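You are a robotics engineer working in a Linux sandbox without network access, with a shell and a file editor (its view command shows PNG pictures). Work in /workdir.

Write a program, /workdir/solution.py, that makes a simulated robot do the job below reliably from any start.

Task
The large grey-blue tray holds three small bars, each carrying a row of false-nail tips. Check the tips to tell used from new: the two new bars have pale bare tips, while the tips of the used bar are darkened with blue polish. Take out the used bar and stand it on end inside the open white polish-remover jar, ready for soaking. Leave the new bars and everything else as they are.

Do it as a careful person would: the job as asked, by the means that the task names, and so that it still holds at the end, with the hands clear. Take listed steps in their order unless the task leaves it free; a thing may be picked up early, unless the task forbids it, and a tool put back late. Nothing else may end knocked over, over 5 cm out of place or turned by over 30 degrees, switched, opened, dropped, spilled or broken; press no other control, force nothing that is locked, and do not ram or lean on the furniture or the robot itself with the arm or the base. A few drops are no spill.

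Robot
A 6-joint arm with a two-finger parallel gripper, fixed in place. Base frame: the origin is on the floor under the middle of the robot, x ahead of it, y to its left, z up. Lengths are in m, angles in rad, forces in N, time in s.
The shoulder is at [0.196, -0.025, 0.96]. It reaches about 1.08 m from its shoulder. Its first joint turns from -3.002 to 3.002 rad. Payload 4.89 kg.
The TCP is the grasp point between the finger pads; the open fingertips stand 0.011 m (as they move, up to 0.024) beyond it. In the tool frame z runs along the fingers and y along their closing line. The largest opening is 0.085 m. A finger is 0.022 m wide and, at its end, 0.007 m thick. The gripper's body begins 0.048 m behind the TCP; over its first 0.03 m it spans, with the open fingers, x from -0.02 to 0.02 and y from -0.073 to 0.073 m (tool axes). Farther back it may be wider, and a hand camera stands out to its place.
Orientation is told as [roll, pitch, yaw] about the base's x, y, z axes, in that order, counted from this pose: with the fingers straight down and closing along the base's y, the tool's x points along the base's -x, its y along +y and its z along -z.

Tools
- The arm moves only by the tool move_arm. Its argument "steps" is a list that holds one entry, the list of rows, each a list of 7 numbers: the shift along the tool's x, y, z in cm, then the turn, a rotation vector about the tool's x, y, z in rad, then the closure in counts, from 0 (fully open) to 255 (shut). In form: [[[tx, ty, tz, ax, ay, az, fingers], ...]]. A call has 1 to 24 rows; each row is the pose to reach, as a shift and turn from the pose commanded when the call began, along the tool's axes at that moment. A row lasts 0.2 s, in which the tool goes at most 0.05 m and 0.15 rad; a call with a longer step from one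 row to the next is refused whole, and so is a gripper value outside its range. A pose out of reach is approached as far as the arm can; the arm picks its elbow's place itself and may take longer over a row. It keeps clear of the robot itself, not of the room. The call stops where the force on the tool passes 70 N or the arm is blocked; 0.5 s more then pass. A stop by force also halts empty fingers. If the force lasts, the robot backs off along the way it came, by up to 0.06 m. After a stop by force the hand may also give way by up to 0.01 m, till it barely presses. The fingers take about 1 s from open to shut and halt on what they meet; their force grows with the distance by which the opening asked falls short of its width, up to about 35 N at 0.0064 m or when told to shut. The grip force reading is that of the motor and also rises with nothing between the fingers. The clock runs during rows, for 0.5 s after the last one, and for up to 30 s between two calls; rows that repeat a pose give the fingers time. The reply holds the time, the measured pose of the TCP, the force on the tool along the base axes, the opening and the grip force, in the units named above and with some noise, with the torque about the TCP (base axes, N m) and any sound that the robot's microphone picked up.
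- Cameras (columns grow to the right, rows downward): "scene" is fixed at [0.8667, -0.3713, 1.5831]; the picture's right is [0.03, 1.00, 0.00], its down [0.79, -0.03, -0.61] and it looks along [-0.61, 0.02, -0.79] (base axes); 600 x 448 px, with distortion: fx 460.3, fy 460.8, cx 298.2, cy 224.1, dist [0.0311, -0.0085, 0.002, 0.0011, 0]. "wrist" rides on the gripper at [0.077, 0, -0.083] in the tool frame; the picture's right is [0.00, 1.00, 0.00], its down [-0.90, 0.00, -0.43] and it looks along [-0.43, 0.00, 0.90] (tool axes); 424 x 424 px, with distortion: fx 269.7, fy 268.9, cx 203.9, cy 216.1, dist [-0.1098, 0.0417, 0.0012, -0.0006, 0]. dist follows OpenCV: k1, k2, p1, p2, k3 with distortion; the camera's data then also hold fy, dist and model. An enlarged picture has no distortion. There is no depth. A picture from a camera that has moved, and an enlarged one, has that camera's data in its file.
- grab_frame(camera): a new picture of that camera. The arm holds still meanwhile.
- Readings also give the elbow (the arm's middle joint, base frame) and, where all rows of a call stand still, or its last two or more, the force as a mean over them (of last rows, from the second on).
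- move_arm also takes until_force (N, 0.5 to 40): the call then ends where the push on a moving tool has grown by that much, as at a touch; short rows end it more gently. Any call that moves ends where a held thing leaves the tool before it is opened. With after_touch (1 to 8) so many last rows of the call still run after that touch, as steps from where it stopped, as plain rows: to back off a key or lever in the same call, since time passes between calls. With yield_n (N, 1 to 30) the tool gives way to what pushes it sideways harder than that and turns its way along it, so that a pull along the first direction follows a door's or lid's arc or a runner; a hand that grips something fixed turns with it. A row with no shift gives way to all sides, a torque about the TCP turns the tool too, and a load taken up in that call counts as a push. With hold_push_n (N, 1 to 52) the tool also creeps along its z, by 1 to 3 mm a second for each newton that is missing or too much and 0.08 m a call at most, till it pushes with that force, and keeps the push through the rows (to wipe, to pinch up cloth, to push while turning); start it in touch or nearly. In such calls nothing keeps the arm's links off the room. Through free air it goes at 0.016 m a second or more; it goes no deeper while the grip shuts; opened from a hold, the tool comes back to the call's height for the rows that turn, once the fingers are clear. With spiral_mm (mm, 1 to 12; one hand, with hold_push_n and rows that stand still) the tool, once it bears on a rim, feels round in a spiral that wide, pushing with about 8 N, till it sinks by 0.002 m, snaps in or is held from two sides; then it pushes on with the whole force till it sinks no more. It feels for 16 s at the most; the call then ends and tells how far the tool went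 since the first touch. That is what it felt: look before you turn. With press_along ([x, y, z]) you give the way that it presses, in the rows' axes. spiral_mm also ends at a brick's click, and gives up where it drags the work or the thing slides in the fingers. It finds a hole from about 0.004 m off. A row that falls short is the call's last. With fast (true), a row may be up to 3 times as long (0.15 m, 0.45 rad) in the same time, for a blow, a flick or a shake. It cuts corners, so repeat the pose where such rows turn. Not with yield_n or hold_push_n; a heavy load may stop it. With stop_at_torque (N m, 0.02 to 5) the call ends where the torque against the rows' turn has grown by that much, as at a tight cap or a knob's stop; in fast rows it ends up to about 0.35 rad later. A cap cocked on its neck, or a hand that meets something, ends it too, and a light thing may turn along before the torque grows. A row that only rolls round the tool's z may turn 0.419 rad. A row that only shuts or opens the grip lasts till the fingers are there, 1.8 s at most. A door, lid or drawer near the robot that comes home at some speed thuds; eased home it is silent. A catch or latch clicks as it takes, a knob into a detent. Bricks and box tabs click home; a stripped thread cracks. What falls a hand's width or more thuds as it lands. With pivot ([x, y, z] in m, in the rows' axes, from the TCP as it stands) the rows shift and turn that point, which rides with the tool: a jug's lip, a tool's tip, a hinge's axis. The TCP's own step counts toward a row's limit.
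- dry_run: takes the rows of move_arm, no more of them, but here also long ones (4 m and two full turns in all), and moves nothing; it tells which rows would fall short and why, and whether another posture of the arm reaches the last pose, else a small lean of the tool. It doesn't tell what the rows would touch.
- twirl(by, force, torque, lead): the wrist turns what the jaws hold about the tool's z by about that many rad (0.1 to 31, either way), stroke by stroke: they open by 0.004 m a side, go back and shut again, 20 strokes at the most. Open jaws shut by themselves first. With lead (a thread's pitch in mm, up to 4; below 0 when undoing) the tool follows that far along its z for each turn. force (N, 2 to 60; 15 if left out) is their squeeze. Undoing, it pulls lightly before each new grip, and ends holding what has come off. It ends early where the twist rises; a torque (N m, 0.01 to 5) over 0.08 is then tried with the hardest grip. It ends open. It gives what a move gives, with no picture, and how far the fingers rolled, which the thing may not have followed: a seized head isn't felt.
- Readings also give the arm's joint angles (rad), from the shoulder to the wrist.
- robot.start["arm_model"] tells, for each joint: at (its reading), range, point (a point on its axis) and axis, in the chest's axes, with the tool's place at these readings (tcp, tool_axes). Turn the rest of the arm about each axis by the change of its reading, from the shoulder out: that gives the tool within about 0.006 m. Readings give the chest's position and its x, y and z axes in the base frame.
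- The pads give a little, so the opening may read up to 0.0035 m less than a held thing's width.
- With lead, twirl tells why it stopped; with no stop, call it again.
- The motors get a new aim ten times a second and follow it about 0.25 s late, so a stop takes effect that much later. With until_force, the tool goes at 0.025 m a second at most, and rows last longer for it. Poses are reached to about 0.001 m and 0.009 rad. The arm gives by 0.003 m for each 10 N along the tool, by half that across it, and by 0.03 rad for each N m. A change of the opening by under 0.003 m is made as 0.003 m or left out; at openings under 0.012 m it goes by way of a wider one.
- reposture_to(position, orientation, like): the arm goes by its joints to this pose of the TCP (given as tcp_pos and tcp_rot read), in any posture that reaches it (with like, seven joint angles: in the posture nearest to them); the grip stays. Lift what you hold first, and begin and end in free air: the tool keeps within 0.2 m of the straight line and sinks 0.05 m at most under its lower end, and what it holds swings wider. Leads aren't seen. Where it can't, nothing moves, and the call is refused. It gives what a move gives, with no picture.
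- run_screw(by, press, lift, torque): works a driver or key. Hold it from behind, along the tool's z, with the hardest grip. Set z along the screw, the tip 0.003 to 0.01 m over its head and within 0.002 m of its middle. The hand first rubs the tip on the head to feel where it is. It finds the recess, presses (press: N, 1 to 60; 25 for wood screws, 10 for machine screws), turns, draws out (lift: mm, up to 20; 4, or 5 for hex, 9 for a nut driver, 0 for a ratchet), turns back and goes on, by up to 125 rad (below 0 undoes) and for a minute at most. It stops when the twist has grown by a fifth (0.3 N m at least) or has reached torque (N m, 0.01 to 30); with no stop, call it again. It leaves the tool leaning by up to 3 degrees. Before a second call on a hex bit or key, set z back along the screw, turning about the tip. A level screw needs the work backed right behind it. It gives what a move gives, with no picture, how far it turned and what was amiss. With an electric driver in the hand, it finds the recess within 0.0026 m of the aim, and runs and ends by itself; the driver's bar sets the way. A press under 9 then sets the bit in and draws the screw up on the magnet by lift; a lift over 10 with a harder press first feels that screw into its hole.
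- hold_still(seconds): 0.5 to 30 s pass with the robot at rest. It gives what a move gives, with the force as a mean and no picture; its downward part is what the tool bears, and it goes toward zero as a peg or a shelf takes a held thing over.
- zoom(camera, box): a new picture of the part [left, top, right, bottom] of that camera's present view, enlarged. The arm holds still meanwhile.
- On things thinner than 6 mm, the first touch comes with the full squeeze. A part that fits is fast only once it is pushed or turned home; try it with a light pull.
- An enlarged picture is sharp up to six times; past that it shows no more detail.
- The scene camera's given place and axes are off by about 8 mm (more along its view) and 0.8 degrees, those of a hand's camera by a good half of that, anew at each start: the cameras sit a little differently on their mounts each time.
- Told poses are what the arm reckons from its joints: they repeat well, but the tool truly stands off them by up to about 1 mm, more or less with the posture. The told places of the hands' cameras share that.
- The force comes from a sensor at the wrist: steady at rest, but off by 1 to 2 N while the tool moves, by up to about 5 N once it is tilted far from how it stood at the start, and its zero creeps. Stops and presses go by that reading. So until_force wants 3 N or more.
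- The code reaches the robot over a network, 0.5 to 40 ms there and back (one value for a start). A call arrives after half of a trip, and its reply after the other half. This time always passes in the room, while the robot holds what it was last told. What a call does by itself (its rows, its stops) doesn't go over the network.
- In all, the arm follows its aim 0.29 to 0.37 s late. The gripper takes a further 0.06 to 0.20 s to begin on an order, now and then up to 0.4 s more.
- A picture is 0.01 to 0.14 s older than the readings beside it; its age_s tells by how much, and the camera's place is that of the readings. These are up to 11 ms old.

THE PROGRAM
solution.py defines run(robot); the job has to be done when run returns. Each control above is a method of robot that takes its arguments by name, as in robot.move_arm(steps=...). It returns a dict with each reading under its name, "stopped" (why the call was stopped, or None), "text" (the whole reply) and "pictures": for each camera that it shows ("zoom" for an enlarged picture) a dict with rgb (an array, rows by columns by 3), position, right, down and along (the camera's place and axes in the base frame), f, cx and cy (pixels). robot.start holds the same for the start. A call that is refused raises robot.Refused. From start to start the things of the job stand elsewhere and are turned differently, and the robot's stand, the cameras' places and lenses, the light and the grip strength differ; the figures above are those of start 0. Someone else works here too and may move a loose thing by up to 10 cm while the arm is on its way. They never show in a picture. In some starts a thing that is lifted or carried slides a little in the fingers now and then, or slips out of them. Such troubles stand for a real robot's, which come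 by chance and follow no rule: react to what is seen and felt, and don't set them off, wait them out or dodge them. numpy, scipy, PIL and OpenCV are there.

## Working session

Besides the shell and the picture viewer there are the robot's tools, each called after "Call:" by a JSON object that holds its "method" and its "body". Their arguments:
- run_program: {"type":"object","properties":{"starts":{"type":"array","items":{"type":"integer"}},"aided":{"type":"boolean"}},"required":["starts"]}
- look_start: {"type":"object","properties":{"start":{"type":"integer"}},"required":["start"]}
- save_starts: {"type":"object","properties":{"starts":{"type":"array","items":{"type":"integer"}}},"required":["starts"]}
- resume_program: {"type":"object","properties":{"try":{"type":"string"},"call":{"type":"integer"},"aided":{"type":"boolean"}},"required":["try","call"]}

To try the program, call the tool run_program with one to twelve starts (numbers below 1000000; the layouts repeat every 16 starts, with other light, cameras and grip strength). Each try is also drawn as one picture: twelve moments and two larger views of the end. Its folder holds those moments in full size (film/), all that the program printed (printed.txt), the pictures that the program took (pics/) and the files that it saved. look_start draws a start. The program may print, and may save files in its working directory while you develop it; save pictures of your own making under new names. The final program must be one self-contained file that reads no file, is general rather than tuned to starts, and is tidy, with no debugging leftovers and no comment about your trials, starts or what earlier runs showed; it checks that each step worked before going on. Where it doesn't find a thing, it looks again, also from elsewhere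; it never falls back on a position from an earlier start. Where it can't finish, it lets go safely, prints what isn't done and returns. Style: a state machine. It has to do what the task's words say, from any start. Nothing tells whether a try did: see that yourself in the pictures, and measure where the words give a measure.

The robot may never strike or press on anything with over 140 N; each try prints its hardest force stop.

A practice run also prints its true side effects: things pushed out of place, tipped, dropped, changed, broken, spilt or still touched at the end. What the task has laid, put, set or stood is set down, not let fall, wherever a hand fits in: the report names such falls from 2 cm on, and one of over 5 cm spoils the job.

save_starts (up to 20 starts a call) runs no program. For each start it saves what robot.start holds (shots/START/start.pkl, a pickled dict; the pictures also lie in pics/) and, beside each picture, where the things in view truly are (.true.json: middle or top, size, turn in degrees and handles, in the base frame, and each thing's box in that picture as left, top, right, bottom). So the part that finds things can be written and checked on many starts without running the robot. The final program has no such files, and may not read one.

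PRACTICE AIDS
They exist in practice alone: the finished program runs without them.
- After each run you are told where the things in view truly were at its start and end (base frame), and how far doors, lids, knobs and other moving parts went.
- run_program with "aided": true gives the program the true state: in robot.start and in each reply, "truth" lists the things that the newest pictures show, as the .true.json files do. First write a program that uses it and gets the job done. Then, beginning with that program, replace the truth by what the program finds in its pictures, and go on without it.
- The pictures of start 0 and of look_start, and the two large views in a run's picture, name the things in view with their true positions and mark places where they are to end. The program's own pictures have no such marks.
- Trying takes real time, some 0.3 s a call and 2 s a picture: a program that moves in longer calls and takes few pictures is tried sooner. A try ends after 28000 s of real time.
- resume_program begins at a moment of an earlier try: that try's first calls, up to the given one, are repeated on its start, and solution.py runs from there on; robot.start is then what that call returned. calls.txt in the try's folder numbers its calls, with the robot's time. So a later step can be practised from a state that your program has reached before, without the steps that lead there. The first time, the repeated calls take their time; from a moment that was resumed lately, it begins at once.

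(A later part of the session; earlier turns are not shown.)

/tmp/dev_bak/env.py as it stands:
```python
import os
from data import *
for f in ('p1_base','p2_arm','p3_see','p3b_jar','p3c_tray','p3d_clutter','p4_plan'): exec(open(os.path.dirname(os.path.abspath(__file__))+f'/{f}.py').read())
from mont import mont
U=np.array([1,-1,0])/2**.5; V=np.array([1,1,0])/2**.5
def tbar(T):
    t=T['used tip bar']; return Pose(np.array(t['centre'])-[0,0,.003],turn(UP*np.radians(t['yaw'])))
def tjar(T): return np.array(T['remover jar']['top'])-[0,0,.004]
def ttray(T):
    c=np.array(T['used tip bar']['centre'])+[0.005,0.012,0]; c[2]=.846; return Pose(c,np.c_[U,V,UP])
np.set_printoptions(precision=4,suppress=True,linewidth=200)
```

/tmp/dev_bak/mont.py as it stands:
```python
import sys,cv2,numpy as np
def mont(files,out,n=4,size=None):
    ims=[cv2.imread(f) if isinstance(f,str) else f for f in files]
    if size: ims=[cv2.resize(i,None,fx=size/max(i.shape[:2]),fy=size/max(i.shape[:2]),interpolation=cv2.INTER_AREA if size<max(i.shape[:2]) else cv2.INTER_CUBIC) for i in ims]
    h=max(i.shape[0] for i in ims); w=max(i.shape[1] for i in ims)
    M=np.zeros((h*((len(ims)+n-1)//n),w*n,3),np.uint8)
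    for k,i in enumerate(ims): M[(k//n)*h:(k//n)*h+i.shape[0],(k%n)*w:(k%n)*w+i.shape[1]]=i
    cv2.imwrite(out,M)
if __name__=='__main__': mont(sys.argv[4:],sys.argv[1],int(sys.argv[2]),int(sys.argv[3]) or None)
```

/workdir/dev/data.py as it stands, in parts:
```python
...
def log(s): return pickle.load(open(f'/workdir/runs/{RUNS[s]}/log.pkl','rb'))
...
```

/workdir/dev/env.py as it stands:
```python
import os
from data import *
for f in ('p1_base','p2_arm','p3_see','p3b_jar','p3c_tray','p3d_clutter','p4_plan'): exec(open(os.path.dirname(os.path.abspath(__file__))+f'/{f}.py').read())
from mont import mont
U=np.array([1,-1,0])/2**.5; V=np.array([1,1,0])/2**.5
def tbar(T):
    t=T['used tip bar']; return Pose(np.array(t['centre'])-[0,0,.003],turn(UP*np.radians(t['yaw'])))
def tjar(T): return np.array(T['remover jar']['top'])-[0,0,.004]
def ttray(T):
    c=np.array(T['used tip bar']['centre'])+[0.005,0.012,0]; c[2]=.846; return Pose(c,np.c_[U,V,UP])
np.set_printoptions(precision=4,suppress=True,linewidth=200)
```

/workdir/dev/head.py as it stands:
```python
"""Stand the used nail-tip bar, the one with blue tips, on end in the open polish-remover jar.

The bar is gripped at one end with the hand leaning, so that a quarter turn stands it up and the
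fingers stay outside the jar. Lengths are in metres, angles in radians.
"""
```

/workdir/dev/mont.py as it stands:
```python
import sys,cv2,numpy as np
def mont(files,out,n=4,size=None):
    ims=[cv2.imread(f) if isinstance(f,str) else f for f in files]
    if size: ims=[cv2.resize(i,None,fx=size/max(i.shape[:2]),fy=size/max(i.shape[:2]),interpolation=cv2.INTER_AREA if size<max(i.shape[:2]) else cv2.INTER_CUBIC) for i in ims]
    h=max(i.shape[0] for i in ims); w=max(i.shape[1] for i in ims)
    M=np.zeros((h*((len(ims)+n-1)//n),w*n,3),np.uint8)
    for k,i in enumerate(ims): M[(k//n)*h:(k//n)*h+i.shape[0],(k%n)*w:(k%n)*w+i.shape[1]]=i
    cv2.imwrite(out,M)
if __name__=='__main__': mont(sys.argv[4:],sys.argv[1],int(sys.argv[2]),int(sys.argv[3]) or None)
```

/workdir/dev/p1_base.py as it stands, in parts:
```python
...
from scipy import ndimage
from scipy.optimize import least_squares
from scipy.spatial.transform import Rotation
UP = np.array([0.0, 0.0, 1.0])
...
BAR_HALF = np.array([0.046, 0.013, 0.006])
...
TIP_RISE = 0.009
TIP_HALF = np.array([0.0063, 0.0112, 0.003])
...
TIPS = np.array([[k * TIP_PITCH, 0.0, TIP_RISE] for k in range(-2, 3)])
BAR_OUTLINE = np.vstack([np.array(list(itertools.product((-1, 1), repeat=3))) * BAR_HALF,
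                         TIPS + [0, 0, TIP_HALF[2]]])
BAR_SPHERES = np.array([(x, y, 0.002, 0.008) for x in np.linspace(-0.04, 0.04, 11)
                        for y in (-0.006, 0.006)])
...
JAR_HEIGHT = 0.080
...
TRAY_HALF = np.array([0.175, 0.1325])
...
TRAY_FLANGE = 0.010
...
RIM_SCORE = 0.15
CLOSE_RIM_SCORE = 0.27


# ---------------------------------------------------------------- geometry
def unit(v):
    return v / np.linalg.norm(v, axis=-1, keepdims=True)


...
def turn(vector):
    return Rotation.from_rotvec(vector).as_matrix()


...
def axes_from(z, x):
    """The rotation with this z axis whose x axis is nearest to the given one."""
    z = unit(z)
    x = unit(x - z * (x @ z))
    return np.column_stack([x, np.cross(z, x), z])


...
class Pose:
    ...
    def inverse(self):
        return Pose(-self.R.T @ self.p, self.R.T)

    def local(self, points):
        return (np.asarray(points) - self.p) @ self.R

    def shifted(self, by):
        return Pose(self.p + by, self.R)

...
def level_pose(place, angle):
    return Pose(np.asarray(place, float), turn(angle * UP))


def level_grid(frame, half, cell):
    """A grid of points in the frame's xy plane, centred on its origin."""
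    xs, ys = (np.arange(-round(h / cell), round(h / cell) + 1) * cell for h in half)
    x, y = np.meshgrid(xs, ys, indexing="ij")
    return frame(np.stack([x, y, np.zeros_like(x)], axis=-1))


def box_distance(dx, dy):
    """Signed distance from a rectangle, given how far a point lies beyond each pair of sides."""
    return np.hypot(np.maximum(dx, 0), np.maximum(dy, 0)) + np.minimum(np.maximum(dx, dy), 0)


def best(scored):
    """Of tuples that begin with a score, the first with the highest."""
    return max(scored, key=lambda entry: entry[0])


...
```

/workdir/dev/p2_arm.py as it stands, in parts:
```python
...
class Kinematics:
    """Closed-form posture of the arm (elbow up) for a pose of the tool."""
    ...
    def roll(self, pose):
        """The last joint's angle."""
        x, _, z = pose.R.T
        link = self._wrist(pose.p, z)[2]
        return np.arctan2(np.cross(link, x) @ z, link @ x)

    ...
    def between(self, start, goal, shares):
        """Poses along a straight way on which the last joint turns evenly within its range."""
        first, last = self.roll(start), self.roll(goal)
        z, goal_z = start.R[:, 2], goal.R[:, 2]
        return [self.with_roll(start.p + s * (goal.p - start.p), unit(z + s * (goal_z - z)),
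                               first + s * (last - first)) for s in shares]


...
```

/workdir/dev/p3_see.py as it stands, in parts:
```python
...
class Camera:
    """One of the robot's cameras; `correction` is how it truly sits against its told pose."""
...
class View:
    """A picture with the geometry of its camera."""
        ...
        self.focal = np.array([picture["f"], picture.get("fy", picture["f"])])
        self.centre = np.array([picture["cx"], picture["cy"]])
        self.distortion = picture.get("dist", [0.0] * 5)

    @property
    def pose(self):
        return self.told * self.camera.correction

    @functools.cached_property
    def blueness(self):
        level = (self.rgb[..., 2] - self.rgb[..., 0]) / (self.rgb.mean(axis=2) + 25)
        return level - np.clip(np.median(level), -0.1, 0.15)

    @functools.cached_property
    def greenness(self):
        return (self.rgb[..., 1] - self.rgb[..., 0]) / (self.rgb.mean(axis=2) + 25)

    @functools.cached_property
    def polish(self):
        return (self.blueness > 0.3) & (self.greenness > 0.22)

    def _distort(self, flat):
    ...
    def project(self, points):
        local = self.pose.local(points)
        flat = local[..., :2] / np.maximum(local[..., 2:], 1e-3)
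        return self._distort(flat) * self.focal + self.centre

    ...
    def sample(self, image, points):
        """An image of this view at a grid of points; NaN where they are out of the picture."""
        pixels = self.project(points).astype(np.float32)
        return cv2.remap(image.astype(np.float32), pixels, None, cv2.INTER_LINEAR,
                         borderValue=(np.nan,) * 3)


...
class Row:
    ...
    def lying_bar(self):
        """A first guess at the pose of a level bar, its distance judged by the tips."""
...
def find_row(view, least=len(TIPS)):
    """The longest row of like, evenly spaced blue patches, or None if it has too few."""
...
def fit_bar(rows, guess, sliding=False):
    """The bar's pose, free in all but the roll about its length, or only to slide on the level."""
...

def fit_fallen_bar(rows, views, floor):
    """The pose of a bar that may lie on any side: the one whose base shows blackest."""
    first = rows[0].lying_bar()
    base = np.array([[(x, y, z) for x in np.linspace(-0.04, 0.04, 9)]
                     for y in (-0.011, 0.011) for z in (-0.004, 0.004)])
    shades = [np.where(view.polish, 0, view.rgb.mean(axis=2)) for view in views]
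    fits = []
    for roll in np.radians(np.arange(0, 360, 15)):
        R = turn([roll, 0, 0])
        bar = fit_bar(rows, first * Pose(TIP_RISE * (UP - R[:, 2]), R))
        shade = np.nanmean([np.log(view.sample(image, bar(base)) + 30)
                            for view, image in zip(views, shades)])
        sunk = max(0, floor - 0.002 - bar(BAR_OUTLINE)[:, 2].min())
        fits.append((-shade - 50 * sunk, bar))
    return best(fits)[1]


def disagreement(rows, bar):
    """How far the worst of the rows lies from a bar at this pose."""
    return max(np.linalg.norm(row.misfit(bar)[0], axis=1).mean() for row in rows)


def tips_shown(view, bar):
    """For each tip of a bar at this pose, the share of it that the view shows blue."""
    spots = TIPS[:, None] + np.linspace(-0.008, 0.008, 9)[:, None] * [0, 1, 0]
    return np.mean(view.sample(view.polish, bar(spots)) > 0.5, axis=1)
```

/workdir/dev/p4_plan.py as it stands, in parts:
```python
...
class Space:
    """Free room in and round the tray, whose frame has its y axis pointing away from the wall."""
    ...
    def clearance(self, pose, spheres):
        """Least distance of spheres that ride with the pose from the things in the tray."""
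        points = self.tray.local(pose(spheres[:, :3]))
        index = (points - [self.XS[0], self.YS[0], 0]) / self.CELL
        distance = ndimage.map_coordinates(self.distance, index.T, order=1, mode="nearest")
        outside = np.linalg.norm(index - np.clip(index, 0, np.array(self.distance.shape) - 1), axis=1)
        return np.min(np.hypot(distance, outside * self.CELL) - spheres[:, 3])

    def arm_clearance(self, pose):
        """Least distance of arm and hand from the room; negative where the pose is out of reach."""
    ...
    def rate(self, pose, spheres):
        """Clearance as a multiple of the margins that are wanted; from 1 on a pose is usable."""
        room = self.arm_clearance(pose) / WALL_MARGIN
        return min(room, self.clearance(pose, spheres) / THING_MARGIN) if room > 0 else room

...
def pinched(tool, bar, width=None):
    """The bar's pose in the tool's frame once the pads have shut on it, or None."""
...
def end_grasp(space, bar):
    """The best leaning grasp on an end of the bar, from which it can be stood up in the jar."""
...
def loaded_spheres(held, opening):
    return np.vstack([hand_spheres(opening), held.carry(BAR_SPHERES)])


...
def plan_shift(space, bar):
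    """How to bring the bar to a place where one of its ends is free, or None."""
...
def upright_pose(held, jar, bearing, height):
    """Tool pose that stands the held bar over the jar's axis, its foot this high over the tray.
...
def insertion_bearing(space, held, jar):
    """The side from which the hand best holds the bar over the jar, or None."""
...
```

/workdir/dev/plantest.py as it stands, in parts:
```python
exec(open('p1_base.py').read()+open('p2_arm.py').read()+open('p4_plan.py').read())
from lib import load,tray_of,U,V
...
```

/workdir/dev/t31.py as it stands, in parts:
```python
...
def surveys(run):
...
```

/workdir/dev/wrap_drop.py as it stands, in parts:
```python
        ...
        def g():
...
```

```bash
cd /workdir/dev; cat data.py; cat > t40.py <<'EOF'
from env import *
import pickle,sys
def load(run):
    L=pickle.load(open(f'../runs/{run}/log.pkl','rb')); S=pickle.load(open(f'../runs/{run}/snaps.pkl','rb')); return L,S
def P(t): return Pose(*t)
if __name__=='__main__':
    L,S=load('020_start242'); K=Kinematics(L[0][1]); print('limit',K.roll_limit)
    i=[k for k,s in enumerate(S) if s[0]=='plan'][-1]; d=S[i][1]
    sp=Space(P(d['tray']),K,d['jar'],d['clutter']); bar=P(d['bar']); sh=plan_shift(sp,bar)
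    held=pinched(sh.grasp.tool,bar); goal=sh.place*held.inverse()
    print(sh.lift,sp.tray.local(sh.grasp.tool.p),sp.tray.R.T@sh.grasp.tool.R[:,2],K.roll(sh.grasp.tool),sp.tray.local(goal.p),sp.tray.R.T@goal.R[:,2],K.roll(goal))
    for n,o,a,T in L:
        if n in('approach','seek_jar'): print(n,o.get('joint angles'))
    L,S=load('020_start240'); K=Kinematics(L[0][1])
    for i in [k for k,s in enumerate(S) if s[0]=='grip'][3:5]:
        d=S[i][1]; sp=Space(P(d['tray']),K,d['jar'],d['clutter']); bar=P(d['bar']); g=end_grasp(sp,bar); held=P(d['held'])
        be=insertion_bearing(sp,held,d['jar']); goal=upright_pose(held,d['jar'],be,JAR_HEIGHT+.035); s=loaded_spheres(held,.018)
        print('roll',K.roll(g.tool),K.roll(goal),sp.tray.R.T@g.tool.R[:,2],sp.tray.R.T@goal.R[:,2],sp.rate(goal,s),sp.arm_clearance(g.tool))
        print(np.round([(sp.arm_clearance(p),sp.clearance(p,s),K.roll(p)) for p in K.between(g.tool.shifted(.12*UP),goal,np.linspace(0,1,14))],3).T)
EOF
python3 t40.py
```

```text
import pickle,numpy as np
RUNS={0:'006_start0',1:'005_start1',2:'006_start2',3:'006_start3',4:'009_start4',5:'006_start5',6:'009_start6',7:'006_start7',8:'009_start8',9:'006_start9',10:'009_start10',11:'009_start11',12:'009_start12',13:'009_start13',14:'006_start14',15:'009_start15'}
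def log(s): return pickle.load(open(f'/workdir/runs/{RUNS[s]}/log.pkl','rb'))
def pic(o): return list(o['pictures'].values())[0]
limit 2.97433
0.012 [ 0.0326 -0.0031  0.0318] [-0.2504 -0.592  -0.766 ] -0.9170931754313031 [0.0255 0.0039 0.0235] [-0.2504 -0.5921 -0.766 ] -0.9048523063542806
approach None
approach None
approach None
approach None
approach None
seek_jar None
seek_jar None
seek_jar None
seek_jar None
roll -0.5891296823183071 1.1963697595885332 [-0.3882 -0.3384 -0.8572] [ 0.4163 -0.7493 -0.515 ] 11.333333333333332 0.056164686366102355
[[-1.    -1.     0.099  0.122  0.142  0.15   0.159  0.167  0.174  0.182  0.189  0.196  0.202  0.207]
 [ 0.066  0.059  0.054  0.049  0.046  0.044  0.042  0.038  0.034  0.03   0.028  0.027  0.029  0.034]
 [-0.589 -0.452 -0.314 -0.177 -0.04   0.098  0.235  0.372  0.51   0.647  0.784  0.922  1.059  1.196]]
roll -0.5753918125484911 1.1927741782478307 [-0.3932 -0.3326 -0.8572] [ 0.4067 -0.732  -0.5466] 11.333333333333332 0.055553120310856345
[[-1.    -1.     0.098  0.121  0.14   0.147  0.156  0.164  0.171  0.178  0.185  0.192  0.197  0.202]
 [ 0.065  0.058  0.053  0.049  0.046  0.044  0.042  0.038  0.034  0.03   0.028  0.028  0.03   0.034]
 [-0.575 -0.439 -0.303 -0.167 -0.031  0.105  0.241  0.377  0.513  0.649  0.785  0.921  1.057  1.193]]
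```

```bash
cd /workdir/runs; grep -B2 -A3 "stop: .*left the tool" */dbg.txt | grep -v EXC | cut -c1-170; grep -l "left the tool" */printed.txt
```

```text
016_start112/dbg.txt-stand_up -> align  t 120 open 0.0261 bar [-54.1  34.8 157.4] 78.0 94
016_start112/dbg.txt-align -> seek_jar the jar has been moved t 120 open 0.0261 bar [-54.1  34.8 157.4] 78.0 94 held [25.8  0.6 59. ] seat 4.0 jarerr [ 0.9  0.2 -0.4]
016_start112/dbg.txt:   stop: stopped in row 9: the held thing left the tool; the commanded pose is now the measured one [-0.2, 0.1, -0.1]
016_start112/dbg.txt-recover -> survey  t 127 open 0.0852 bar [34.3 35.5 13.4] -75.0 121
016_start112/dbg.txt-survey -> plan  t 145 open 0.0852 tray [ 0.6156 -0.4409  0.8456] -45.0 bar [34.3 35.5 13.4] -75.0 121 err [ 9.2  6.3 -2.3] jarerr [ 0.9  0.2 -0.4]
--
018_start200/dbg.txt-approach -> grip  t 119 open 0.0380 bar [-8.3 34.6  9.8] 45.0 0 err [-0.1 -0.3 -0.8]
018_start200/dbg.txt-grip -> stand_up  t 123 open 0.0259 bar [-8.3 34.6  9.8] 45.0 0
018_start200/dbg.txt:   stop: stopped in row 6: the held thing left the tool; the commanded pose is now the measured one [0.7, -0.2, 0.2]
018_start200/dbg.txt-recover -> survey  t 129 open 0.0851 bar [-6.2 38.2  9.8] 51.0 0
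018_start200/dbg.txt-survey -> plan  t 154 open 0.0851 tray [ 0.5094 -0.4054  0.8452] -45.0 bar [-6.2 38.2  9.8] 51.0 0 err [-0.2  0.8 -0.7] jarerr [-0.1  0.3 -0.8]
--
020_start234/dbg.txt-approach -> grip  t 256 open 0.0295 bar [-27.9  35.5  13.8] -133.0 90 err [ 0.2  0.  -0.8]
020_start234/dbg.txt-grip -> stand_up  t 260 open 0.0180 bar [-27.1  34.8  13.8] -133.0 90
020_start234/dbg.txt:   stop: stopped in row 5: the held thing left the tool; the commanded pose is now the measured one [-1.3, 1.3, -0.3]
020_start234/dbg.txt-recover -> survey  t 266 open 0.0850 bar [-27.2  37.7  13.8] -133.0 90
020_start234/dbg.txt-survey -> plan  t 291 open 0.0850 tray [ 0.5802 -0.4058  0.8452] -45.5 bar [-27.2  37.7  13.8] -133.0 90 err [-0.   0.3  1.6] jarerr [-0.6  0.5 -0.8]
--
020_start234/dbg.txt-approach -> grip  t 304 open 0.0299 bar [-27.2  37.7  13.8] -133.0 90 err [-0.   0.3  1.6]
020_start234/dbg.txt-grip -> stand_up  t 308 open 0.0180 bar [-27.2  37.7  13.8] -133.0 90
020_start234/dbg.txt:   stop: stopped in row 6: the held thing left the tool; the commanded pose is now the measured one [-1.7, 1.4, -0.4]
020_start234/dbg.txt-recover -> survey  t 314 open 0.0853 bar [-27.3  47.6  13.8] -133.0 90
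020_start234/dbg.txt-survey -> plan  t 339 open 0.0853 tray [ 0.5802 -0.4058  0.8452] -45.5 bar [-27.3  47.6  13.8] -133.0 90 err [-0.6  0.8  2.3] jarerr [-0.6  0.5 -0.8]
--
020_start236/dbg.txt-approach -> grip  t 44 open 0.0376 bar [  1.7 -13.3  10.3] 45.0 0 err [-0.8  0.  -1.3]
020_start236/dbg.txt-grip -> stand_up  t 48 open 0.0260 bar [  1.7 -13.3  10.3] 46.0 0
020_start236/dbg.txt:   stop: stopped in row 6: the held thing left the tool; the commanded pose is now the measured one [0.5, -0.2, 0.1]
020_start236/dbg.txt-recover -> survey  t 55 open 0.0853 bar [ 3.1 -2.  10.3] 53.0 0
020_start236/dbg.txt-survey -> plan  t 80 open 0.0853 tray [ 0.5102 -0.4064  0.8447] -45.0 bar [ 3.1 -2.  10.3] 53.0 0 err [-0.4  0.7 -1.3] jarerr [ 0.1  0.5 -1.3]
006_start13/printed.txt
006_start5/printed.txt
009_start10/printed.txt
009_start4/printed.txt
016_start112/printed.txt
018_start200/printed.txt
020_start234/printed.txt
020_start236/printed.txt
```

```bash
cd /workdir/dev; cat mont.py t31.py; cat > t41.py <<'EOF'
from t40 import *
ims=[]
for run in ('020_start232','020_start239','020_start241','020_start242'):
    L,S=load(run)
    sv=[(k,e) for k,e in enumerate(L) if e[0]=='survey']
    sv=sv[-6:]
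    ims+=[pic(e[1])['rgb'] for k,e in sv][:6:2]
    print(run,len(sv),L[-1][3]['used tip bar'])
import PIL.Image as I
I.fromarray(np.vstack([np.hstack(ims[3*i:3*i+3]) for i in range(4)])).resize((954,1272)).save('/tmp/a.png')
EOF
python3 t41.py
```

```text
import sys,cv2,numpy as np
def mont(files,out,n=4,size=None):
    ims=[cv2.imread(f) if isinstance(f,str) else f for f in files]
    if size: ims=[cv2.resize(i,None,fx=size/max(i.shape[:2]),fy=size/max(i.shape[:2]),interpolation=cv2.INTER_AREA if size<max(i.shape[:2]) else cv2.INTER_CUBIC) for i in ims]
    h=max(i.shape[0] for i in ims); w=max(i.shape[1] for i in ims)
    M=np.zeros((h*((len(ims)+n-1)//n),w*n,3),np.uint8)
    for k,i in enumerate(ims): M[(k//n)*h:(k//n)*h+i.shape[0],(k%n)*w:(k%n)*w+i.shape[1]]=i
    cv2.imwrite(out,M)
if __name__=='__main__': mont(sys.argv[4:],sys.argv[1],int(sys.argv[2]),int(sys.argv[3]) or None)
from env import *
import sys
def surveys(run):
    L=pickle.load(open(f'/workdir/runs/{run}/log.pkl','rb')); S=pickle.load(open(f'/workdir/runs/{run}/snaps.pkl','rb'))
    cam=Camera(None,'w'); cam.correction=Pose(*S[-1][2]); tray=Pose(*S[-1][1]['tray']); groups=[]; prev=''
    for e in L:
        if e[0].startswith('survey'):
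            if not prev.startswith('survey') or (e[0]=='survey' and sum(x[0]=='survey' for x in groups[-1])==6): groups.append([])
            groups[-1].append(e)
        prev=e[0]
    for g in groups:
        views=[View(pic(e[1]),cam) for e in g if e[0]=='survey']; zs=[View(pic(e[1]),cam) for e in g if e[0]=='surveyZ']
        yield tray,views,zs,g[-1][3]
if __name__=='__main__':
  for run in sys.argv[1:]:
    for tray,views,zs,T in surveys(run):
        rows=list(filter(None,map(find_row,zs))); t=T['used tip bar']
        if not rows: print(run,'no rows',len(zs),t['tilt']); continue
        b=fit_fallen_bar(rows,views,tray.p[2])
        print(run,len(rows),'tilt %.0f'%np.degrees(np.arccos(b.R[2,2])),'true',t['tilt'],'err',np.round(1e3*(b([0,0,.003])-t['centre']),1),'dis %.1f'%(1e3*disagreement(rows,b)),'pitch %.1f'%np.degrees(b.R[2,0]))
020_start232 6 {'name': 'used tip bar', 'centre': [0.483, -0.357, 0.855], 'size': [0.092, 0.026, 0.018], 'yaw': -67.0, 'tilt': 180, 'foot_top_z': [0.846, 0.864]}
020_start239 6 {'name': 'used tip bar', 'centre': [0.54, -0.504, 0.855], 'size': [0.092, 0.026, 0.018], 'yaw': 8.0, 'tilt': 180, 'foot_top_z': [0.846, 0.864]}
020_start241 6 {'name': 'used tip bar', 'centre': [0.508, -0.423, 0.855], 'size': [0.092, 0.026, 0.018], 'yaw': 154.0, 'tilt': 180, 'foot_top_z': [0.846, 0.864]}
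020_start242 6 {'name': 'used tip bar', 'centre': [0.462, -0.382, 0.892], 'size': [0.092, 0.026, 0.018], 'yaw': -12.0, 'tilt': 90, 'foot_top_z': [0.846, 0.938]}
```

View /tmp/a.png

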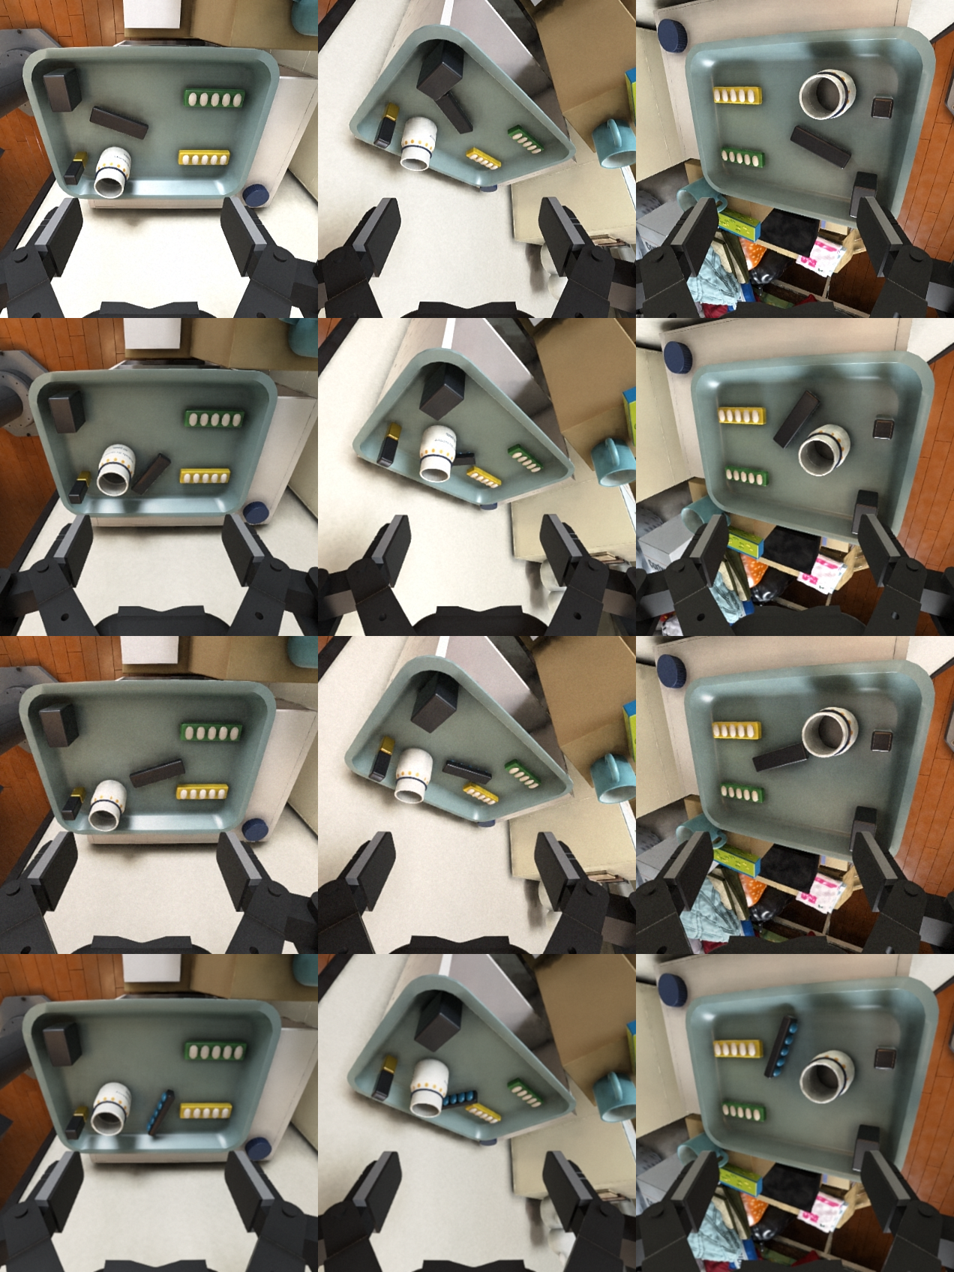

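```bash
cd /workdir/dev; mkdir -p v2; cp head.py p[1-5]*_*.py v2/
python3 - <<'PY'
import re
def sub(f,a,b):
    s=open(f).read(); assert s.count(a)==1,(f,a,s.count(a)); open(f,'w').write(s.replace(a,b))
sub('p1_base.py','''BAR_OUTLINE = np.vstack([np.array(list(itertools.product((-1, 1), repeat=3))) * BAR_HALF,
                         TIPS + [0, 0, TIP_HALF[2]]])
''','''BAR_CORNERS = np.array(list(itertools.product((-1, 1), repeat=3))) * BAR_HALF
BAR_OUTLINE = np.vstack([BAR_CORNERS, TIPS + [0, 0, TIP_HALF[2]]])
RESTING_ROLLS = np.radians([0, 90, -90, 120, -120, 180])
''')
sub('p1_base.py','import least_squares','import least_squares, minimize')
sub('p1_base.py','CLOSE_RIM_SCORE = 0.27\n','CLOSE_RIM_SCORE = 0.27\nOUTLINE_SCORE = 0.2\n')
sub('p3_see.py','''    @functools.cached_property
    def polish(self):''','''    @functools.cached_property
    def lightness(self):
        return np.log(self.rgb[..., 1] + 20)

    @functools.cached_property
    def polish(self):''')
s=open('p3_see.py').read()
a=s.index('def fit_fallen_bar'); b=s.index('def disagreement')
s=s[:a]+'''def outline_contrast(view, bar, gap=0.001):
    """How much lighter the view is just outside the black base of a bar at this pose than inside."""
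    corners = cv2.convexHull(view.project(bar(BAR_CORNERS)).astype(np.float32))[:, 0]
    edges = np.roll(corners, -1, axis=0) - corners
    points = corners + np.linspace(0.05, 0.95, 12)[:, None, None] * edges
    outward = unit(edges[:, ::-1] * [1, -1]) * gap * view.focal / np.linalg.norm(bar.p - view.pose.p)
    outside, inside = (cv2.remap(view.lightness, (points + side * outward).astype(np.float32), None,
                                 cv2.INTER_LINEAR, borderMode=cv2.BORDER_REPLICATE) for side in (1, -1))
    return np.average(np.clip(outside - inside, -0.6, 0.6).mean(axis=0),
                      weights=np.linalg.norm(edges, axis=1))


def fit_outline(views, guess, axis):
    """How well the base shows, and the bar's pose, free to slide and turn square to the axis."""
    plane = axes_from(axis, guess.R[:, 0])

    def pose(x):
        return Pose(guess.p + plane[:, :2] @ x[:2], turn(axis * x[2] / BAR_HALF[0]) @ guess.R)

    def loss(x, gap):
        return -np.mean([outline_contrast(view, pose(x), gap) for view in views])

    x = np.zeros(3)
    for gap in (0.008, 0.004, 0.002, 0.001):
        options = {"initial_simplex": x + gap * np.eye(4, 3), "xatol": gap / 10, "fatol": 0.01}
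        x = minimize(loss, x, (gap,), "Nelder-Mead", options=options).x
    return -loss(x, 0.001), pose(x)


def fit_fallen_bar(rows, views):
    """The pose of a bar that shows its tips but may lie on any side."""
    first, bars = rows[0].lying_bar(), []
    for roll in RESTING_ROLLS:
        R = turn([roll, 0, 0])
        bars.append(fit_bar(rows, first * Pose(TIP_RISE * (UP - R[:, 2]), R)))
    return max(bars, key=lambda bar: sum(outline_contrast(view, bar) for view in views))


def find_upturned_bar(views, tray):
    """How well a bar that lies on its tips shows in the tray, and its pose."""
    cell, height = 0.002, TIP_RISE + TIP_HALF[2]
    grid = level_grid(tray.shifted((height + BAR_HALF[2]) * UP), TRAY_HALF - TRAY_FLANGE, cell)
    seen = np.ma.masked_invalid([view.sample(view.lightness, grid) for view in views])
    lightness = np.ma.median(seen, axis=0).filled(seen.mean())
    fits = []
    for angle in np.radians(np.arange(0, 180, 5)):
        x, y, _ = np.abs(level_grid(level_pose(np.zeros(3), -angle), (0.056, 0.056), cell)).T
        beyond = box_distance(x - BAR_HALF[0], y - BAR_HALF[1]).T
        inside, outside = beyond < 0, np.abs(beyond - 0.004) < 0.003
        score = cv2.filter2D(lightness, -1, outside / outside.sum() - inside / inside.sum())
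        index = np.unravel_index(np.argmax(score), score.shape)
        fits.append((score[index], Pose(grid[index] - BAR_HALF[2] * UP,
                                        tray.R @ turn(angle * UP) @ turn([np.pi, 0, 0]))))
    return fit_outline(views, best(fits)[1], UP)


'''+s[b:]
open('p3_see.py','w').write(s)
PY
cat > t42.py <<'EOF'
from t31 import *
import time
for run in sys.argv[1:]:
    seen=set()
    for tray,views,zs,T in surveys(run):
        rows=list(filter(None,map(find_row,zs))); t=T['used tip bar']; key=(tuple(t['centre']),t['yaw'])
        if key in seen or len(views)<3: continue
        seen.add(key)
        def rep(b): return 'tilt %.0f err %s yawerr %.0f'%(np.degrees(np.arccos(np.clip(b.R[2,2],-1,1))),np.round(1e3*(b([0,0,.003])-t['centre']),1),(np.degrees(np.arctan2(b.R[1,0],b.R[0,0]))-t['yaw']+90)%180-90)
        t0=time.time(); s,b=find_upturned_bar(views,tray); out=f'{run} true {t["tilt"]} | up {s:.2f} {rep(b)} {time.time()-t0:.1f}s'
        if rows:
            b=fit_fallen_bar(rows,views); out+=f' | rows {len(rows)} {rep(b)} c {np.mean([outline_contrast(v,b) for v in views]):.2f} dis {1e3*disagreement(rows,b):.1f}'
        print(out)
EOF
python3 t42.py $(cd ../runs; ls -d 020_* 016_start112 018_start200 019_start219 019_start22[09])
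```

```text
016_start112 true 0 | up 0.05 tilt 180 err [-14.6 152.2  -0.4] yawerr 44 0.2s | rows 4 tilt 0 err [ 0.5  0.8 -0.3] yawerr -0 c 0.15 dis 0.2
016_start112 true 121 | up 0.14 tilt 180 err [ 1.6  1.5 -4.4] yawerr 0 0.1s | rows 2 tilt 179 err [9.3 6.1 9.7] yawerr 0 c 0.04 dis 0.8
016_start112 true 90 | up 0.14 tilt 180 err [ 3.4  2.5 -4.4] yawerr 0 0.1s | rows 2 tilt 90 err [1.2 1.6 4. ] yawerr -0 c 0.11 dis 0.2
016_start112 true 90 | up 0.15 tilt 180 err [ 3.3  2.2 -4.4] yawerr -0 0.2s | rows 2 tilt 90 err [0.6 0.5 3.2] yawerr 0 c 0.12 dis 0.3
018_start200 true 0 | up 0.05 tilt 180 err [-26.4 142.6  -0.8] yawerr 6 0.2s | rows 6 tilt 0 err [ 0.2  0.3 -0.8] yawerr 0 c 0.22 dis 0.3
018_start200 true 0 | up 0.06 tilt 180 err [-60.5  99.5  -0.8] yawerr -2 0.2s | rows 6 tilt 0 err [-0.  -0.1 -0.7] yawerr 1 c 0.22 dis 0.4
018_start200 true 0 | up 0.06 tilt 180 err [-53.3 108.9  -0.8] yawerr -11 0.2s | rows 6 tilt 0 err [-0.2  0.8 -0.7] yawerr 1 c 0.26 dis 0.3
019_start219 true 0 | up 0.04 tilt 180 err [-47.4 171.7  -0.7] yawerr -22 0.2s | rows 6 tilt 0 err [-0.6  0.9 -0.7] yawerr -0 c 0.23 dis 0.4
019_start219 true 0 | up 0.05 tilt 180 err [-75.6 116.5  -0.7] yawerr 37 0.2s | rows 6 tilt 0 err [-0.7  0.3 -0.5] yawerr -0 c 0.19 dis 0.4
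019_start220 true 0 | up 0.02 tilt 180 err [-123.3  -50.2   -1. ] yawerr 37 0.2s | rows 6 tilt 0 err [ 0.   1.  -0.9] yawerr -0 c 0.17 dis 0.3
019_start220 true 0 | up 0.06 tilt 180 err [-79.3 120.8  -1. ] yawerr -5 0.2s | rows 6 tilt 0 err [ 0.1  0.6 -0.9] yawerr -0 c 0.16 dis 0.5
019_start229 true 0 | up 0.05 tilt 180 err [-138.7   74.6   -0. ] yawerr 19 0.2s | rows 6 tilt 0 err [-0.4  0.5 -0. ] yawerr -0 c 0.21 dis 0.2
019_start229 true 0 | up 0.06 tilt 180 err [-93.5 112.8  -0. ] yawerr -5 0.2s | rows 6 tilt 0 err [-0.3  0.1 -0.2] yawerr -0 c 0.16 dis 0.5
020_start230 true 0 | up 0.06 tilt 180 err [-21.1 150.2  -0.3] yawerr 20 0.2s | rows 6 tilt 0 err [-0.   0.3 -0.3] yawerr -0 c 0.22 dis 0.3
020_start230 true 0 | up 0.06 tilt 180 err [ 6.8 27.4 -0.3] yawerr 1 0.2s | rows 3 tilt 0 err [ 0.1 -0.1 -0.3] yawerr -0 c 0.14 dis 0.1
020_start232 true 0 | up 0.05 tilt 180 err [-29.7 145.2  -2.8] yawerr 8 0.1s | rows 6 tilt 0 err [ 0.7  0.9 -2.8] yawerr 0 c 0.24 dis 0.6
020_start232 true 0 | up 0.06 tilt 180 err [-23.3  93.3  -2.8] yawerr -5 0.2s | rows 6 tilt 0 err [ 0.2  1.1 -2.5] yawerr 1 c 0.26 dis 0.5
020_start232 true 180 | up 0.20 tilt 180 err [ 1.   1.6 -2.8] yawerr 0 0.2s
020_start234 true 0 | up 0.06 tilt 180 err [-29.9 147.2  -0.8] yawerr -4 0.2s | rows 5 tilt 0 err [-0.4  0.3 -0.8] yawerr -0 c 0.17 dis 0.2
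020_start234 true 0 | up 0.06 tilt 180 err [-78.  120.2  -0.8] yawerr -4 0.2s | rows 6 tilt 0 err [ 0.2  0.1 -0.7] yawerr -0 c 0.16 dis 0.6
020_start234 true 121 | up 0.15 tilt 180 err [-0.7 -0.1 -4.8] yawerr -1 0.2s | rows 2 tilt 120 err [-1.   1.5  3.5] yawerr -0 c 0.16 dis 0.5
020_start234 true 90 | up 0.14 tilt 180 err [ 0.2  1.8 -4.8] yawerr -0 0.1s | rows 3 tilt 90 err [-0.   0.3  1.6] yawerr 1 c 0.11 dis 2.8
020_start234 true 90 | up 0.13 tilt 180 err [-0.8  1.  -4.8] yawerr -0 0.1s | rows 3 tilt 120 err [-1.2  1.3  5.4] yawerr 0 c 0.10 dis 2.0
020_start236 true 0 | up 0.05 tilt 180 err [-32.4 144.3  -1.3] yawerr -5 0.1s | rows 6 tilt 0 err [ 0.1  0.6 -1.3] yawerr 0 c 0.18 dis 0.3
020_start236 true 0 | up 0.05 tilt 180 err [-39.1 139.6  -1.3] yawerr -12 0.2s | rows 6 tilt 0 err [-0.4  0.7 -1.3] yawerr 1 c 0.20 dis 0.6
020_start239 true 0 | up 0.04 tilt 180 err [-27.4 155.2  -1.8] yawerr 12 0.1s | rows 5 tilt 0 err [ 1.   1.3 -1.7] yawerr 0 c 0.19 dis 0.4
020_start239 true 180 | up 0.14 tilt 180 err [ 0.9  2.2 -1.8] yawerr -1 0.1s
020_start240 true 0 | up 0.05 tilt 180 err [-45.5 162.2  -1.4] yawerr -21 0.2s | rows 4 tilt 0 err [ 1.   1.4 -1.3] yawerr 0 c 0.16 dis 0.1
020_start240 true 90 | up 0.12 tilt 180 err [ 0.2  1.2 -5.4] yawerr 3 0.2s | rows 1 tilt 90 err [ 0.7  1.5 -0.4] yawerr -1 c 0.11 dis 0.1
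020_start240 true 90 | up 0.13 tilt 180 err [ 0.7  0.1 -5.4] yawerr 3 0.1s | rows 1 tilt 90 err [ 0.5  1.2 -1.4] yawerr -1 c 0.13 dis 0.1
020_start240 true 90 | up 0.13 tilt 180 err [ 1.2  0.5 -5.4] yawerr 3 0.1s | rows 1 tilt 90 err [0.5 0.7 1.1] yawerr 0 c 0.14 dis 0.1
020_start240 true 90 | up 0.13 tilt 180 err [ 1.1 -0.1 -5.4] yawerr 3 0.1s | rows 1 tilt 90 err [0.2 0.6 0.2] yawerr 1 c 0.15 dis 0.1
020_start241 true 0 | up 0.06 tilt 180 err [-22.9 151.4  -0.5] yawerr -7 0.2s | rows 6 tilt 0 err [ 0.3  0.2 -0.5] yawerr -0 c 0.23 dis 0.2
020_start241 true 180 | up 0.17 tilt 180 err [ 1.4  1.  -0.5] yawerr -1 0.1s
020_start242 true 0 | up 0.05 tilt 180 err [-17.4 149.1  -0.5] yawerr 34 0.1s | rows 5 tilt 0 err [-0.6  0.5 -0.6] yawerr -0 c 0.17 dis 0.1
020_start242 true 90 | up 0.10 tilt 180 err [-0.6 -1.2 -4.5] yawerr -0 0.1s | rows 1 tilt 179 err [-0.7  4.7  4.5] yawerr -0 c 0.09 dis 0.1
```

```bash
cd /workdir/dev
python3 - <<'PY'
s=open('p3_see.py').read()
a=s.index('def outline_contrast'); b=s.index('def disagreement')
s=s[:a]+s[b:]
s+='''

def outline_contrast(view, bar, gap=0.002):
    """How much lighter the view is just outside the black base of a bar at this pose than inside."""
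    corners = cv2.convexHull(view.project(bar(BAR_CORNERS)).astype(np.float32))[:, 0]
    edges = np.roll(corners, -1, axis=0) - corners
    points = corners + np.linspace(0.05, 0.95, 12)[:, None, None] * edges
    outward = unit(edges[:, ::-1] * [1, -1]) * gap * view.focal / np.linalg.norm(bar.p - view.pose.p)
    outside, inside = (cv2.remap(view.lightness, (points + side * outward).astype(np.float32), None,
                                 cv2.INTER_LINEAR, borderMode=cv2.BORDER_REPLICATE) for side in (1, -1))
    return np.average(np.clip(outside - inside, -0.6, 0.6).mean(axis=0),
                      weights=np.linalg.norm(edges, axis=1))


def fit_outline(views, guess, axis):
    """The bar's pose by the outline of its base, free to slide and turn square to the axis."""
    plane = axes_from(axis, guess.R[:, 0])

    def pose(x):
        return Pose(guess.p + plane[:, :2] @ x[:2], turn(axis * x[2] / BAR_HALF[0]) @ guess.R)

    def loss(x, gap):
        return -np.mean([outline_contrast(view, pose(x), gap) for view in views])

    x = np.zeros(3)
    for gap in (0.008, 0.004, 0.002, 0.001, 0.0005):
        options = {"initial_simplex": x + gap * np.eye(4, 3), "xatol": gap / 10, "fatol": 0.01}
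        x = minimize(loss, x, (gap,), "Nelder-Mead", options=options).x
    return pose(x)


def spot_base(views, tray):
    """The likeliest place in the tray of a dark thing of the bar's size, as a level pose."""
    cell = 0.002
    grid = level_grid(tray.shifted(3 * BAR_HALF[2] * UP), TRAY_HALF - TRAY_FLANGE, cell)
    seen = np.ma.masked_invalid([view.sample(view.lightness, grid) for view in views])
    lightness = np.ma.median(seen, axis=0).filled(seen.mean())
    fits = []
    for angle in np.radians(np.arange(0, 180, 5)):
        x, y, _ = np.moveaxis(level_grid(level_pose(np.zeros(3), -angle), (0.056, 0.056), cell), 2, 0)
        beyond = box_distance(np.abs(x) - BAR_HALF[0], np.abs(y) - BAR_HALF[1])
        inside, outside = beyond < 0, np.abs(beyond - 0.004) < 0.003
        score = cv2.filter2D(lightness, -1, outside / outside.sum() - inside / inside.sum())
        index = np.unravel_index(np.argmax(score), score.shape)
        fits.append((score[index], Pose(grid[index], tray.R @ turn(angle * UP))))
    return best(fits)[1]


def resting_on(floor, bar):
    return bar.shifted((floor - bar(BAR_OUTLINE)[:, 2].min()) * UP)


def fit_fallen_bar(views, rows, tray):
    """How well the used bar shows, and its pose, when it may lie on any of its sides."""
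    guess = fit_bar(rows, rows[0].lying_bar()) if rows else spot_base(views, tray)
    level = axes_from(UP, guess.R[:, 0])
    bars = [fit_outline(views, resting_on(tray.p[2], Pose(guess.p, level @ turn([roll, 0, 0]))), UP)
            for roll in FALLEN_ROLLS]

    def likeness(view, bar):
        facing = bar.local(view.pose.p)[2] > 0
        return outline_contrast(view, bar) + 0.3 * facing * (tips_shown(view, bar).mean() - 0.3)

    return best((np.mean([likeness(view, bar) for view in views]), bar)
                for bar in bars + [guess] * bool(rows))
'''
open('p3_see.py','w').write(s)
s=open('p1_base.py').read().replace('RESTING_ROLLS = np.radians([0, 90, -90, 120, -120, 180])','FALLEN_ROLLS = np.radians([90, -90, 120, -120, 180])'); open('p1_base.py','w').write(s)
PY
cat > t42.py <<'EOF'
from t31 import *
import time
for run in sys.argv[1:]:
    seen=set()
    for tray,views,zs,T in surveys(run):
        rows=list(filter(None,map(find_row,zs))); t=T['used tip bar']; key=(tuple(t['centre']),t['yaw'])
        if key in seen or len(views)<3: continue
        seen.add(key)
        def rep(b): return 'tilt %.0f err %s yawerr %.0f'%(np.degrees(np.arccos(np.clip(b.R[2,2],-1,1))),np.round(1e3*(b([0,0,.003])-t['centre']),1),(np.degrees(np.arctan2(b.R[1,0],b.R[0,0]))-t['yaw']+90)%180-90)
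        t0=time.time(); s,b=fit_fallen_bar(views,[],tray); out=f'{run[4:]} true {t["tilt"]} | norows {s:.2f} {rep(b)} {time.time()-t0:.1f}s'
        if rows:
            s,b=fit_fallen_bar(views,rows,tray); out+=f' | rows {len(rows)} {s:.2f} {rep(b)} dis {1e3*disagreement(rows,b):.1f}'
        print(out)
EOF
python3 t42.py $(cd ../runs; ls -d 020_* 016_start112 019_start219)
```

```text
start112 true 0 | norows 0.11 tilt 120 err [-16.1 152.4   3.3] yawerr 43 0.7s | rows 4 0.41 tilt 0 err [ 0.5  0.8 -0.3] yawerr -0 dis 0.2
start112 true 121 | norows 0.25 tilt 120 err [ 1.7  1.2 -0.7] yawerr -1 0.6s | rows 2 0.25 tilt 120 err [ 1.7  1.3 -0.7] yawerr -1 dis 5.5
start112 true 90 | norows 0.38 tilt 90 err [ 1.9  1.1 -0.4] yawerr -0 0.7s | rows 2 0.39 tilt 90 err [ 1.6  1.7 -0.4] yawerr -0 dis 3.6
start112 true 90 | norows 0.38 tilt 90 err [ 1.5  1.2 -0.4] yawerr -0 0.7s | rows 2 0.38 tilt 90 err [ 1.5  1.1 -0.4] yawerr -0 dis 3.5
start219 true 0 | norows 0.08 tilt 120 err [-53.2 170.2   3.1] yawerr -14 0.7s | rows 6 0.59 tilt 0 err [-0.6  0.9 -0.7] yawerr -0 dis 0.4
start219 true 0 | norows 0.08 tilt 180 err [-75.7 116.7  -0.7] yawerr 37 0.7s | rows 6 0.52 tilt 0 err [-0.7  0.3 -0.5] yawerr -0 dis 0.4
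start230 true 0 | norows 0.09 tilt 120 err [-17.4 149.9   3.5] yawerr 42 0.7s | rows 6 0.57 tilt 0 err [-0.   0.3 -0.3] yawerr -0 dis 0.3
start230 true 0 | norows 0.12 tilt 120 err [12.6 18.7  3.5] yawerr -8 0.7s | rows 3 0.39 tilt 0 err [ 0.1 -0.1 -0.3] yawerr -0 dis 0.1
start232 true 0 | norows 0.09 tilt 120 err [-27.2 150.8   1. ] yawerr -1 0.7s | rows 6 0.60 tilt 0 err [ 0.7  0.9 -2.8] yawerr 0 dis 0.6
start232 true 0 | norows 0.10 tilt 180 err [-23.   93.4  -2.8] yawerr -5 0.7s | rows 6 0.63 tilt 0 err [ 0.2  1.1 -2.5] yawerr 1 dis 0.5
start232 true 180 | norows 0.33 tilt 180 err [ 1.2  1.5 -2.8] yawerr 0 0.7s
start234 true 0 | norows 0.10 tilt 180 err [-29.9 147.2  -0.8] yawerr -4 0.7s | rows 5 0.50 tilt 0 err [-0.4  0.3 -0.8] yawerr -0 dis 0.2
start234 true 0 | norows 0.10 tilt 180 err [-78.1 120.2  -0.8] yawerr -4 0.7s | rows 6 0.50 tilt 0 err [ 0.2  0.1 -0.7] yawerr -0 dis 0.6
start234 true 121 | norows 0.41 tilt 120 err [ 1.4  1.8 -1.1] yawerr -0 0.7s | rows 2 0.41 tilt 120 err [ 1.3  1.6 -1.1] yawerr -0 dis 4.2
start234 true 90 | norows 0.38 tilt 90 err [-3.1 -0.4 -0.8] yawerr 0 0.7s | rows 3 0.39 tilt 90 err [-2.8 -0.1 -0.8] yawerr -0 dis 3.7
start234 true 90 | norows 0.39 tilt 90 err [-1.2  2.6 -0.8] yawerr 1 0.7s | rows 3 0.39 tilt 90 err [-1.2  2.5 -0.8] yawerr 1 dis 5.2
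start236 true 0 | norows 0.10 tilt 180 err [-32.4 144.3  -1.3] yawerr -5 0.7s | rows 6 0.53 tilt 0 err [ 0.1  0.6 -1.3] yawerr 0 dis 0.3
start236 true 0 | norows 0.09 tilt 180 err [-38.9 139.9  -1.3] yawerr -11 0.7s | rows 6 0.56 tilt 0 err [-0.4  0.7 -1.3] yawerr 1 dis 0.6
start239 true 0 | norows 0.07 tilt 120 err [-24.3 152.4   2. ] yawerr 4 0.7s | rows 5 0.51 tilt 0 err [ 1.   1.3 -1.7] yawerr 0 dis 0.4
start239 true 180 | norows 0.23 tilt 180 err [ 0.1  2.1 -1.8] yawerr -0 0.7s
start240 true 0 | norows 0.08 tilt 120 err [-24.2 152.6   2.4] yawerr 4 0.7s | rows 4 0.42 tilt 0 err [ 1.   1.4 -1.3] yawerr 0 dis 0.1
start240 true 90 | norows 0.30 tilt 90 err [ 1.5 -2.  -1.4] yawerr -1 0.7s | rows 1 0.29 tilt 90 err [-0.9 -1.4 -1.4] yawerr -1 dis 3.5
start240 true 90 | norows 0.29 tilt 90 err [ 1.1  0.3 -1.4] yawerr 1 0.7s | rows 1 0.29 tilt 90 err [ 0.6  0.3 -1.4] yawerr 1 dis 0.9
start240 true 90 | norows 0.32 tilt 90 err [ 0.6  0.2 -1.4] yawerr 1 0.7s | rows 1 0.32 tilt 90 err [ 0.6  0.2 -1.4] yawerr 1 dis 1.1
start240 true 90 | norows 0.32 tilt 90 err [ 0.3 -0.5 -1.4] yawerr 1 0.7s | rows 1 0.31 tilt 90 err [-0.4 -0.4 -1.4] yawerr 1 dis 1.5
start241 true 0 | norows 0.10 tilt 180 err [-22.9 151.5  -0.5] yawerr -7 0.7s | rows 6 0.59 tilt 0 err [ 0.3  0.2 -0.5] yawerr -0 dis 0.2
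start241 true 180 | norows 0.29 tilt 180 err [ 1.3  1.  -0.5] yawerr -0 0.7s
start242 true 0 | norows 0.09 tilt 180 err [-17.8 149.2  -0.5] yawerr 33 0.7s | rows 5 0.49 tilt 0 err [-0.6  0.5 -0.6] yawerr -0 dis 0.1
start242 true 90 | norows 0.36 tilt 90 err [-0.6  1.9 -0.5] yawerr -0 0.7s | rows 1 0.35 tilt 90 err [-2.5  1.1 -0.5] yawerr -0 dis 3.7
```

```bash
cd /workdir/dev
cat > t43.py <<'EOF'
from t31 import *
rng=np.random.default_rng(0)
for run in sys.argv[1:]:
    L=pickle.load(open(f'/workdir/runs/{run}/log.pkl','rb')); S=pickle.load(open(f'/workdir/runs/{run}/snaps.pkl','rb'))
    cam=Camera(None,'w'); cam.correction=Pose(*S[-1][2])
    k=[i for i,e in enumerate(L) if e[0]=='align']
    if not k: continue
    e=L[k[0]+1]; z=View(pic(e[1]),cam); w=View(pic(L[k[0]][1]),cam); tool=Pose(*e[2][:2]); row=find_row(z)
    held=Pose(*[s for s in S if s[0]=='align'][0][1]['held']); ref=tool*held; out=[]
    for views in ([z],):
      for _ in range(3):
        g=tool*Pose(held.p+rng.normal(size=3)*[.004,0,.004],turn([0,rng.normal()*.07,0])@held.R)
        b=fit_outline(views,g,tool.R[:,1]); sg=np.sign(held.p@held.R[:,0])
        out.append('%.2f %s %s'%(outline_contrast(z,b),np.round(1e3*ref.local(b([sg*.046,0,0]))-[sg*46,0,0],1)[[0,2]],np.round(1e3*ref.local(b([-sg*.03,0,0]))[2],1)))
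    print(run[4:],bool(row),'ref %.2f'%outline_contrast(z,ref),' | '.join(out))
EOF
python3 t43.py $(cd ../runs; ls -d 019_* 020_start242)
python3 t42.py $(cd ../runs; ls -d 017_* 018_* 019_*) | awk '{print $6}' | sort -n | tail -3
```

```text
start214 True ref 0.57 0.52 [-0.4 -1.8] -5.1 | 0.52 [-1.4 -3.1] -6.0 | 0.57 [  3.4 -23.4] 2.7
start215 True ref 0.58 0.54 [  3.5 -20.8] 7.6 | 0.48 [-0.9 -2.9] -5.3 | 0.51 [-0.5 -2.6] -2.9
start216 True ref 0.58 0.42 [ 0.2 -0.8] -7.1 | 0.42 [-8.5  7.3] -4.6 | 0.42 [ 0.2 -1.1] -6.9
start217 True ref 0.57 0.51 [-0.8 -3.1] -5.0 | 0.34 [-0.1 -7.6] -4.8 | 0.34 [-0.1 -7.7] -4.6
start218 True ref 0.53 0.47 [-5.5 -4.6] -5.2 | 0.45 [-1.   3.7] -2.3 | 0.44 [-1.   3.4] -2.4
start219 True ref 0.57 0.45 [-4.  -8.3] -7.4 | 0.45 [-4.  -8.3] -7.2 | 0.45 [-0.7 -5.7] 11.3
start220 True ref 0.56 0.42 [-0.2 -1.9] -4.5 | 0.56 [  1.6 -28.2] 6.2 | 0.35 [  8.4 -11.3] -4.1
start221 True ref 0.57 0.53 [-1.  -3.7] -3.9 | 0.32 [ 2.8 -2.9] -6.0 | 0.56 [-1.2 -3.2] -3.7
start222 True ref 0.58 0.49 [-0.  -1.4] -5.4 | 0.47 [-0.7 -2.6] -6.3 | 0.47 [-0.8 -2.7] -6.4
start223 True ref 0.57 0.58 [  2.1 -20.9] 1.8 | 0.58 [  2.2 -20.6] 1.8 | 0.43 [-0.9 -2.2] -6.0
start229 True ref 0.56 0.51 [-0.3 -2.6] -3.8 | 0.51 [-0.3 -2.6] -3.9 | 0.52 [-0.2 -2.5] -3.7
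start245 True ref 0.57 0.52 [-0.4 -1.7] -6.8 | 0.53 [-0.4 -1.9] -5.6 | 0.52 [-0.4 -1.8] -6.3
start242 False ref 0.11 0.16 [ 5.8 -0. ] 0.0 | 0.12 [ 4.2 -0. ] -0.0 | 0.14 [-1.7  0. ] 0.0
0.11
0.11
0.11
```

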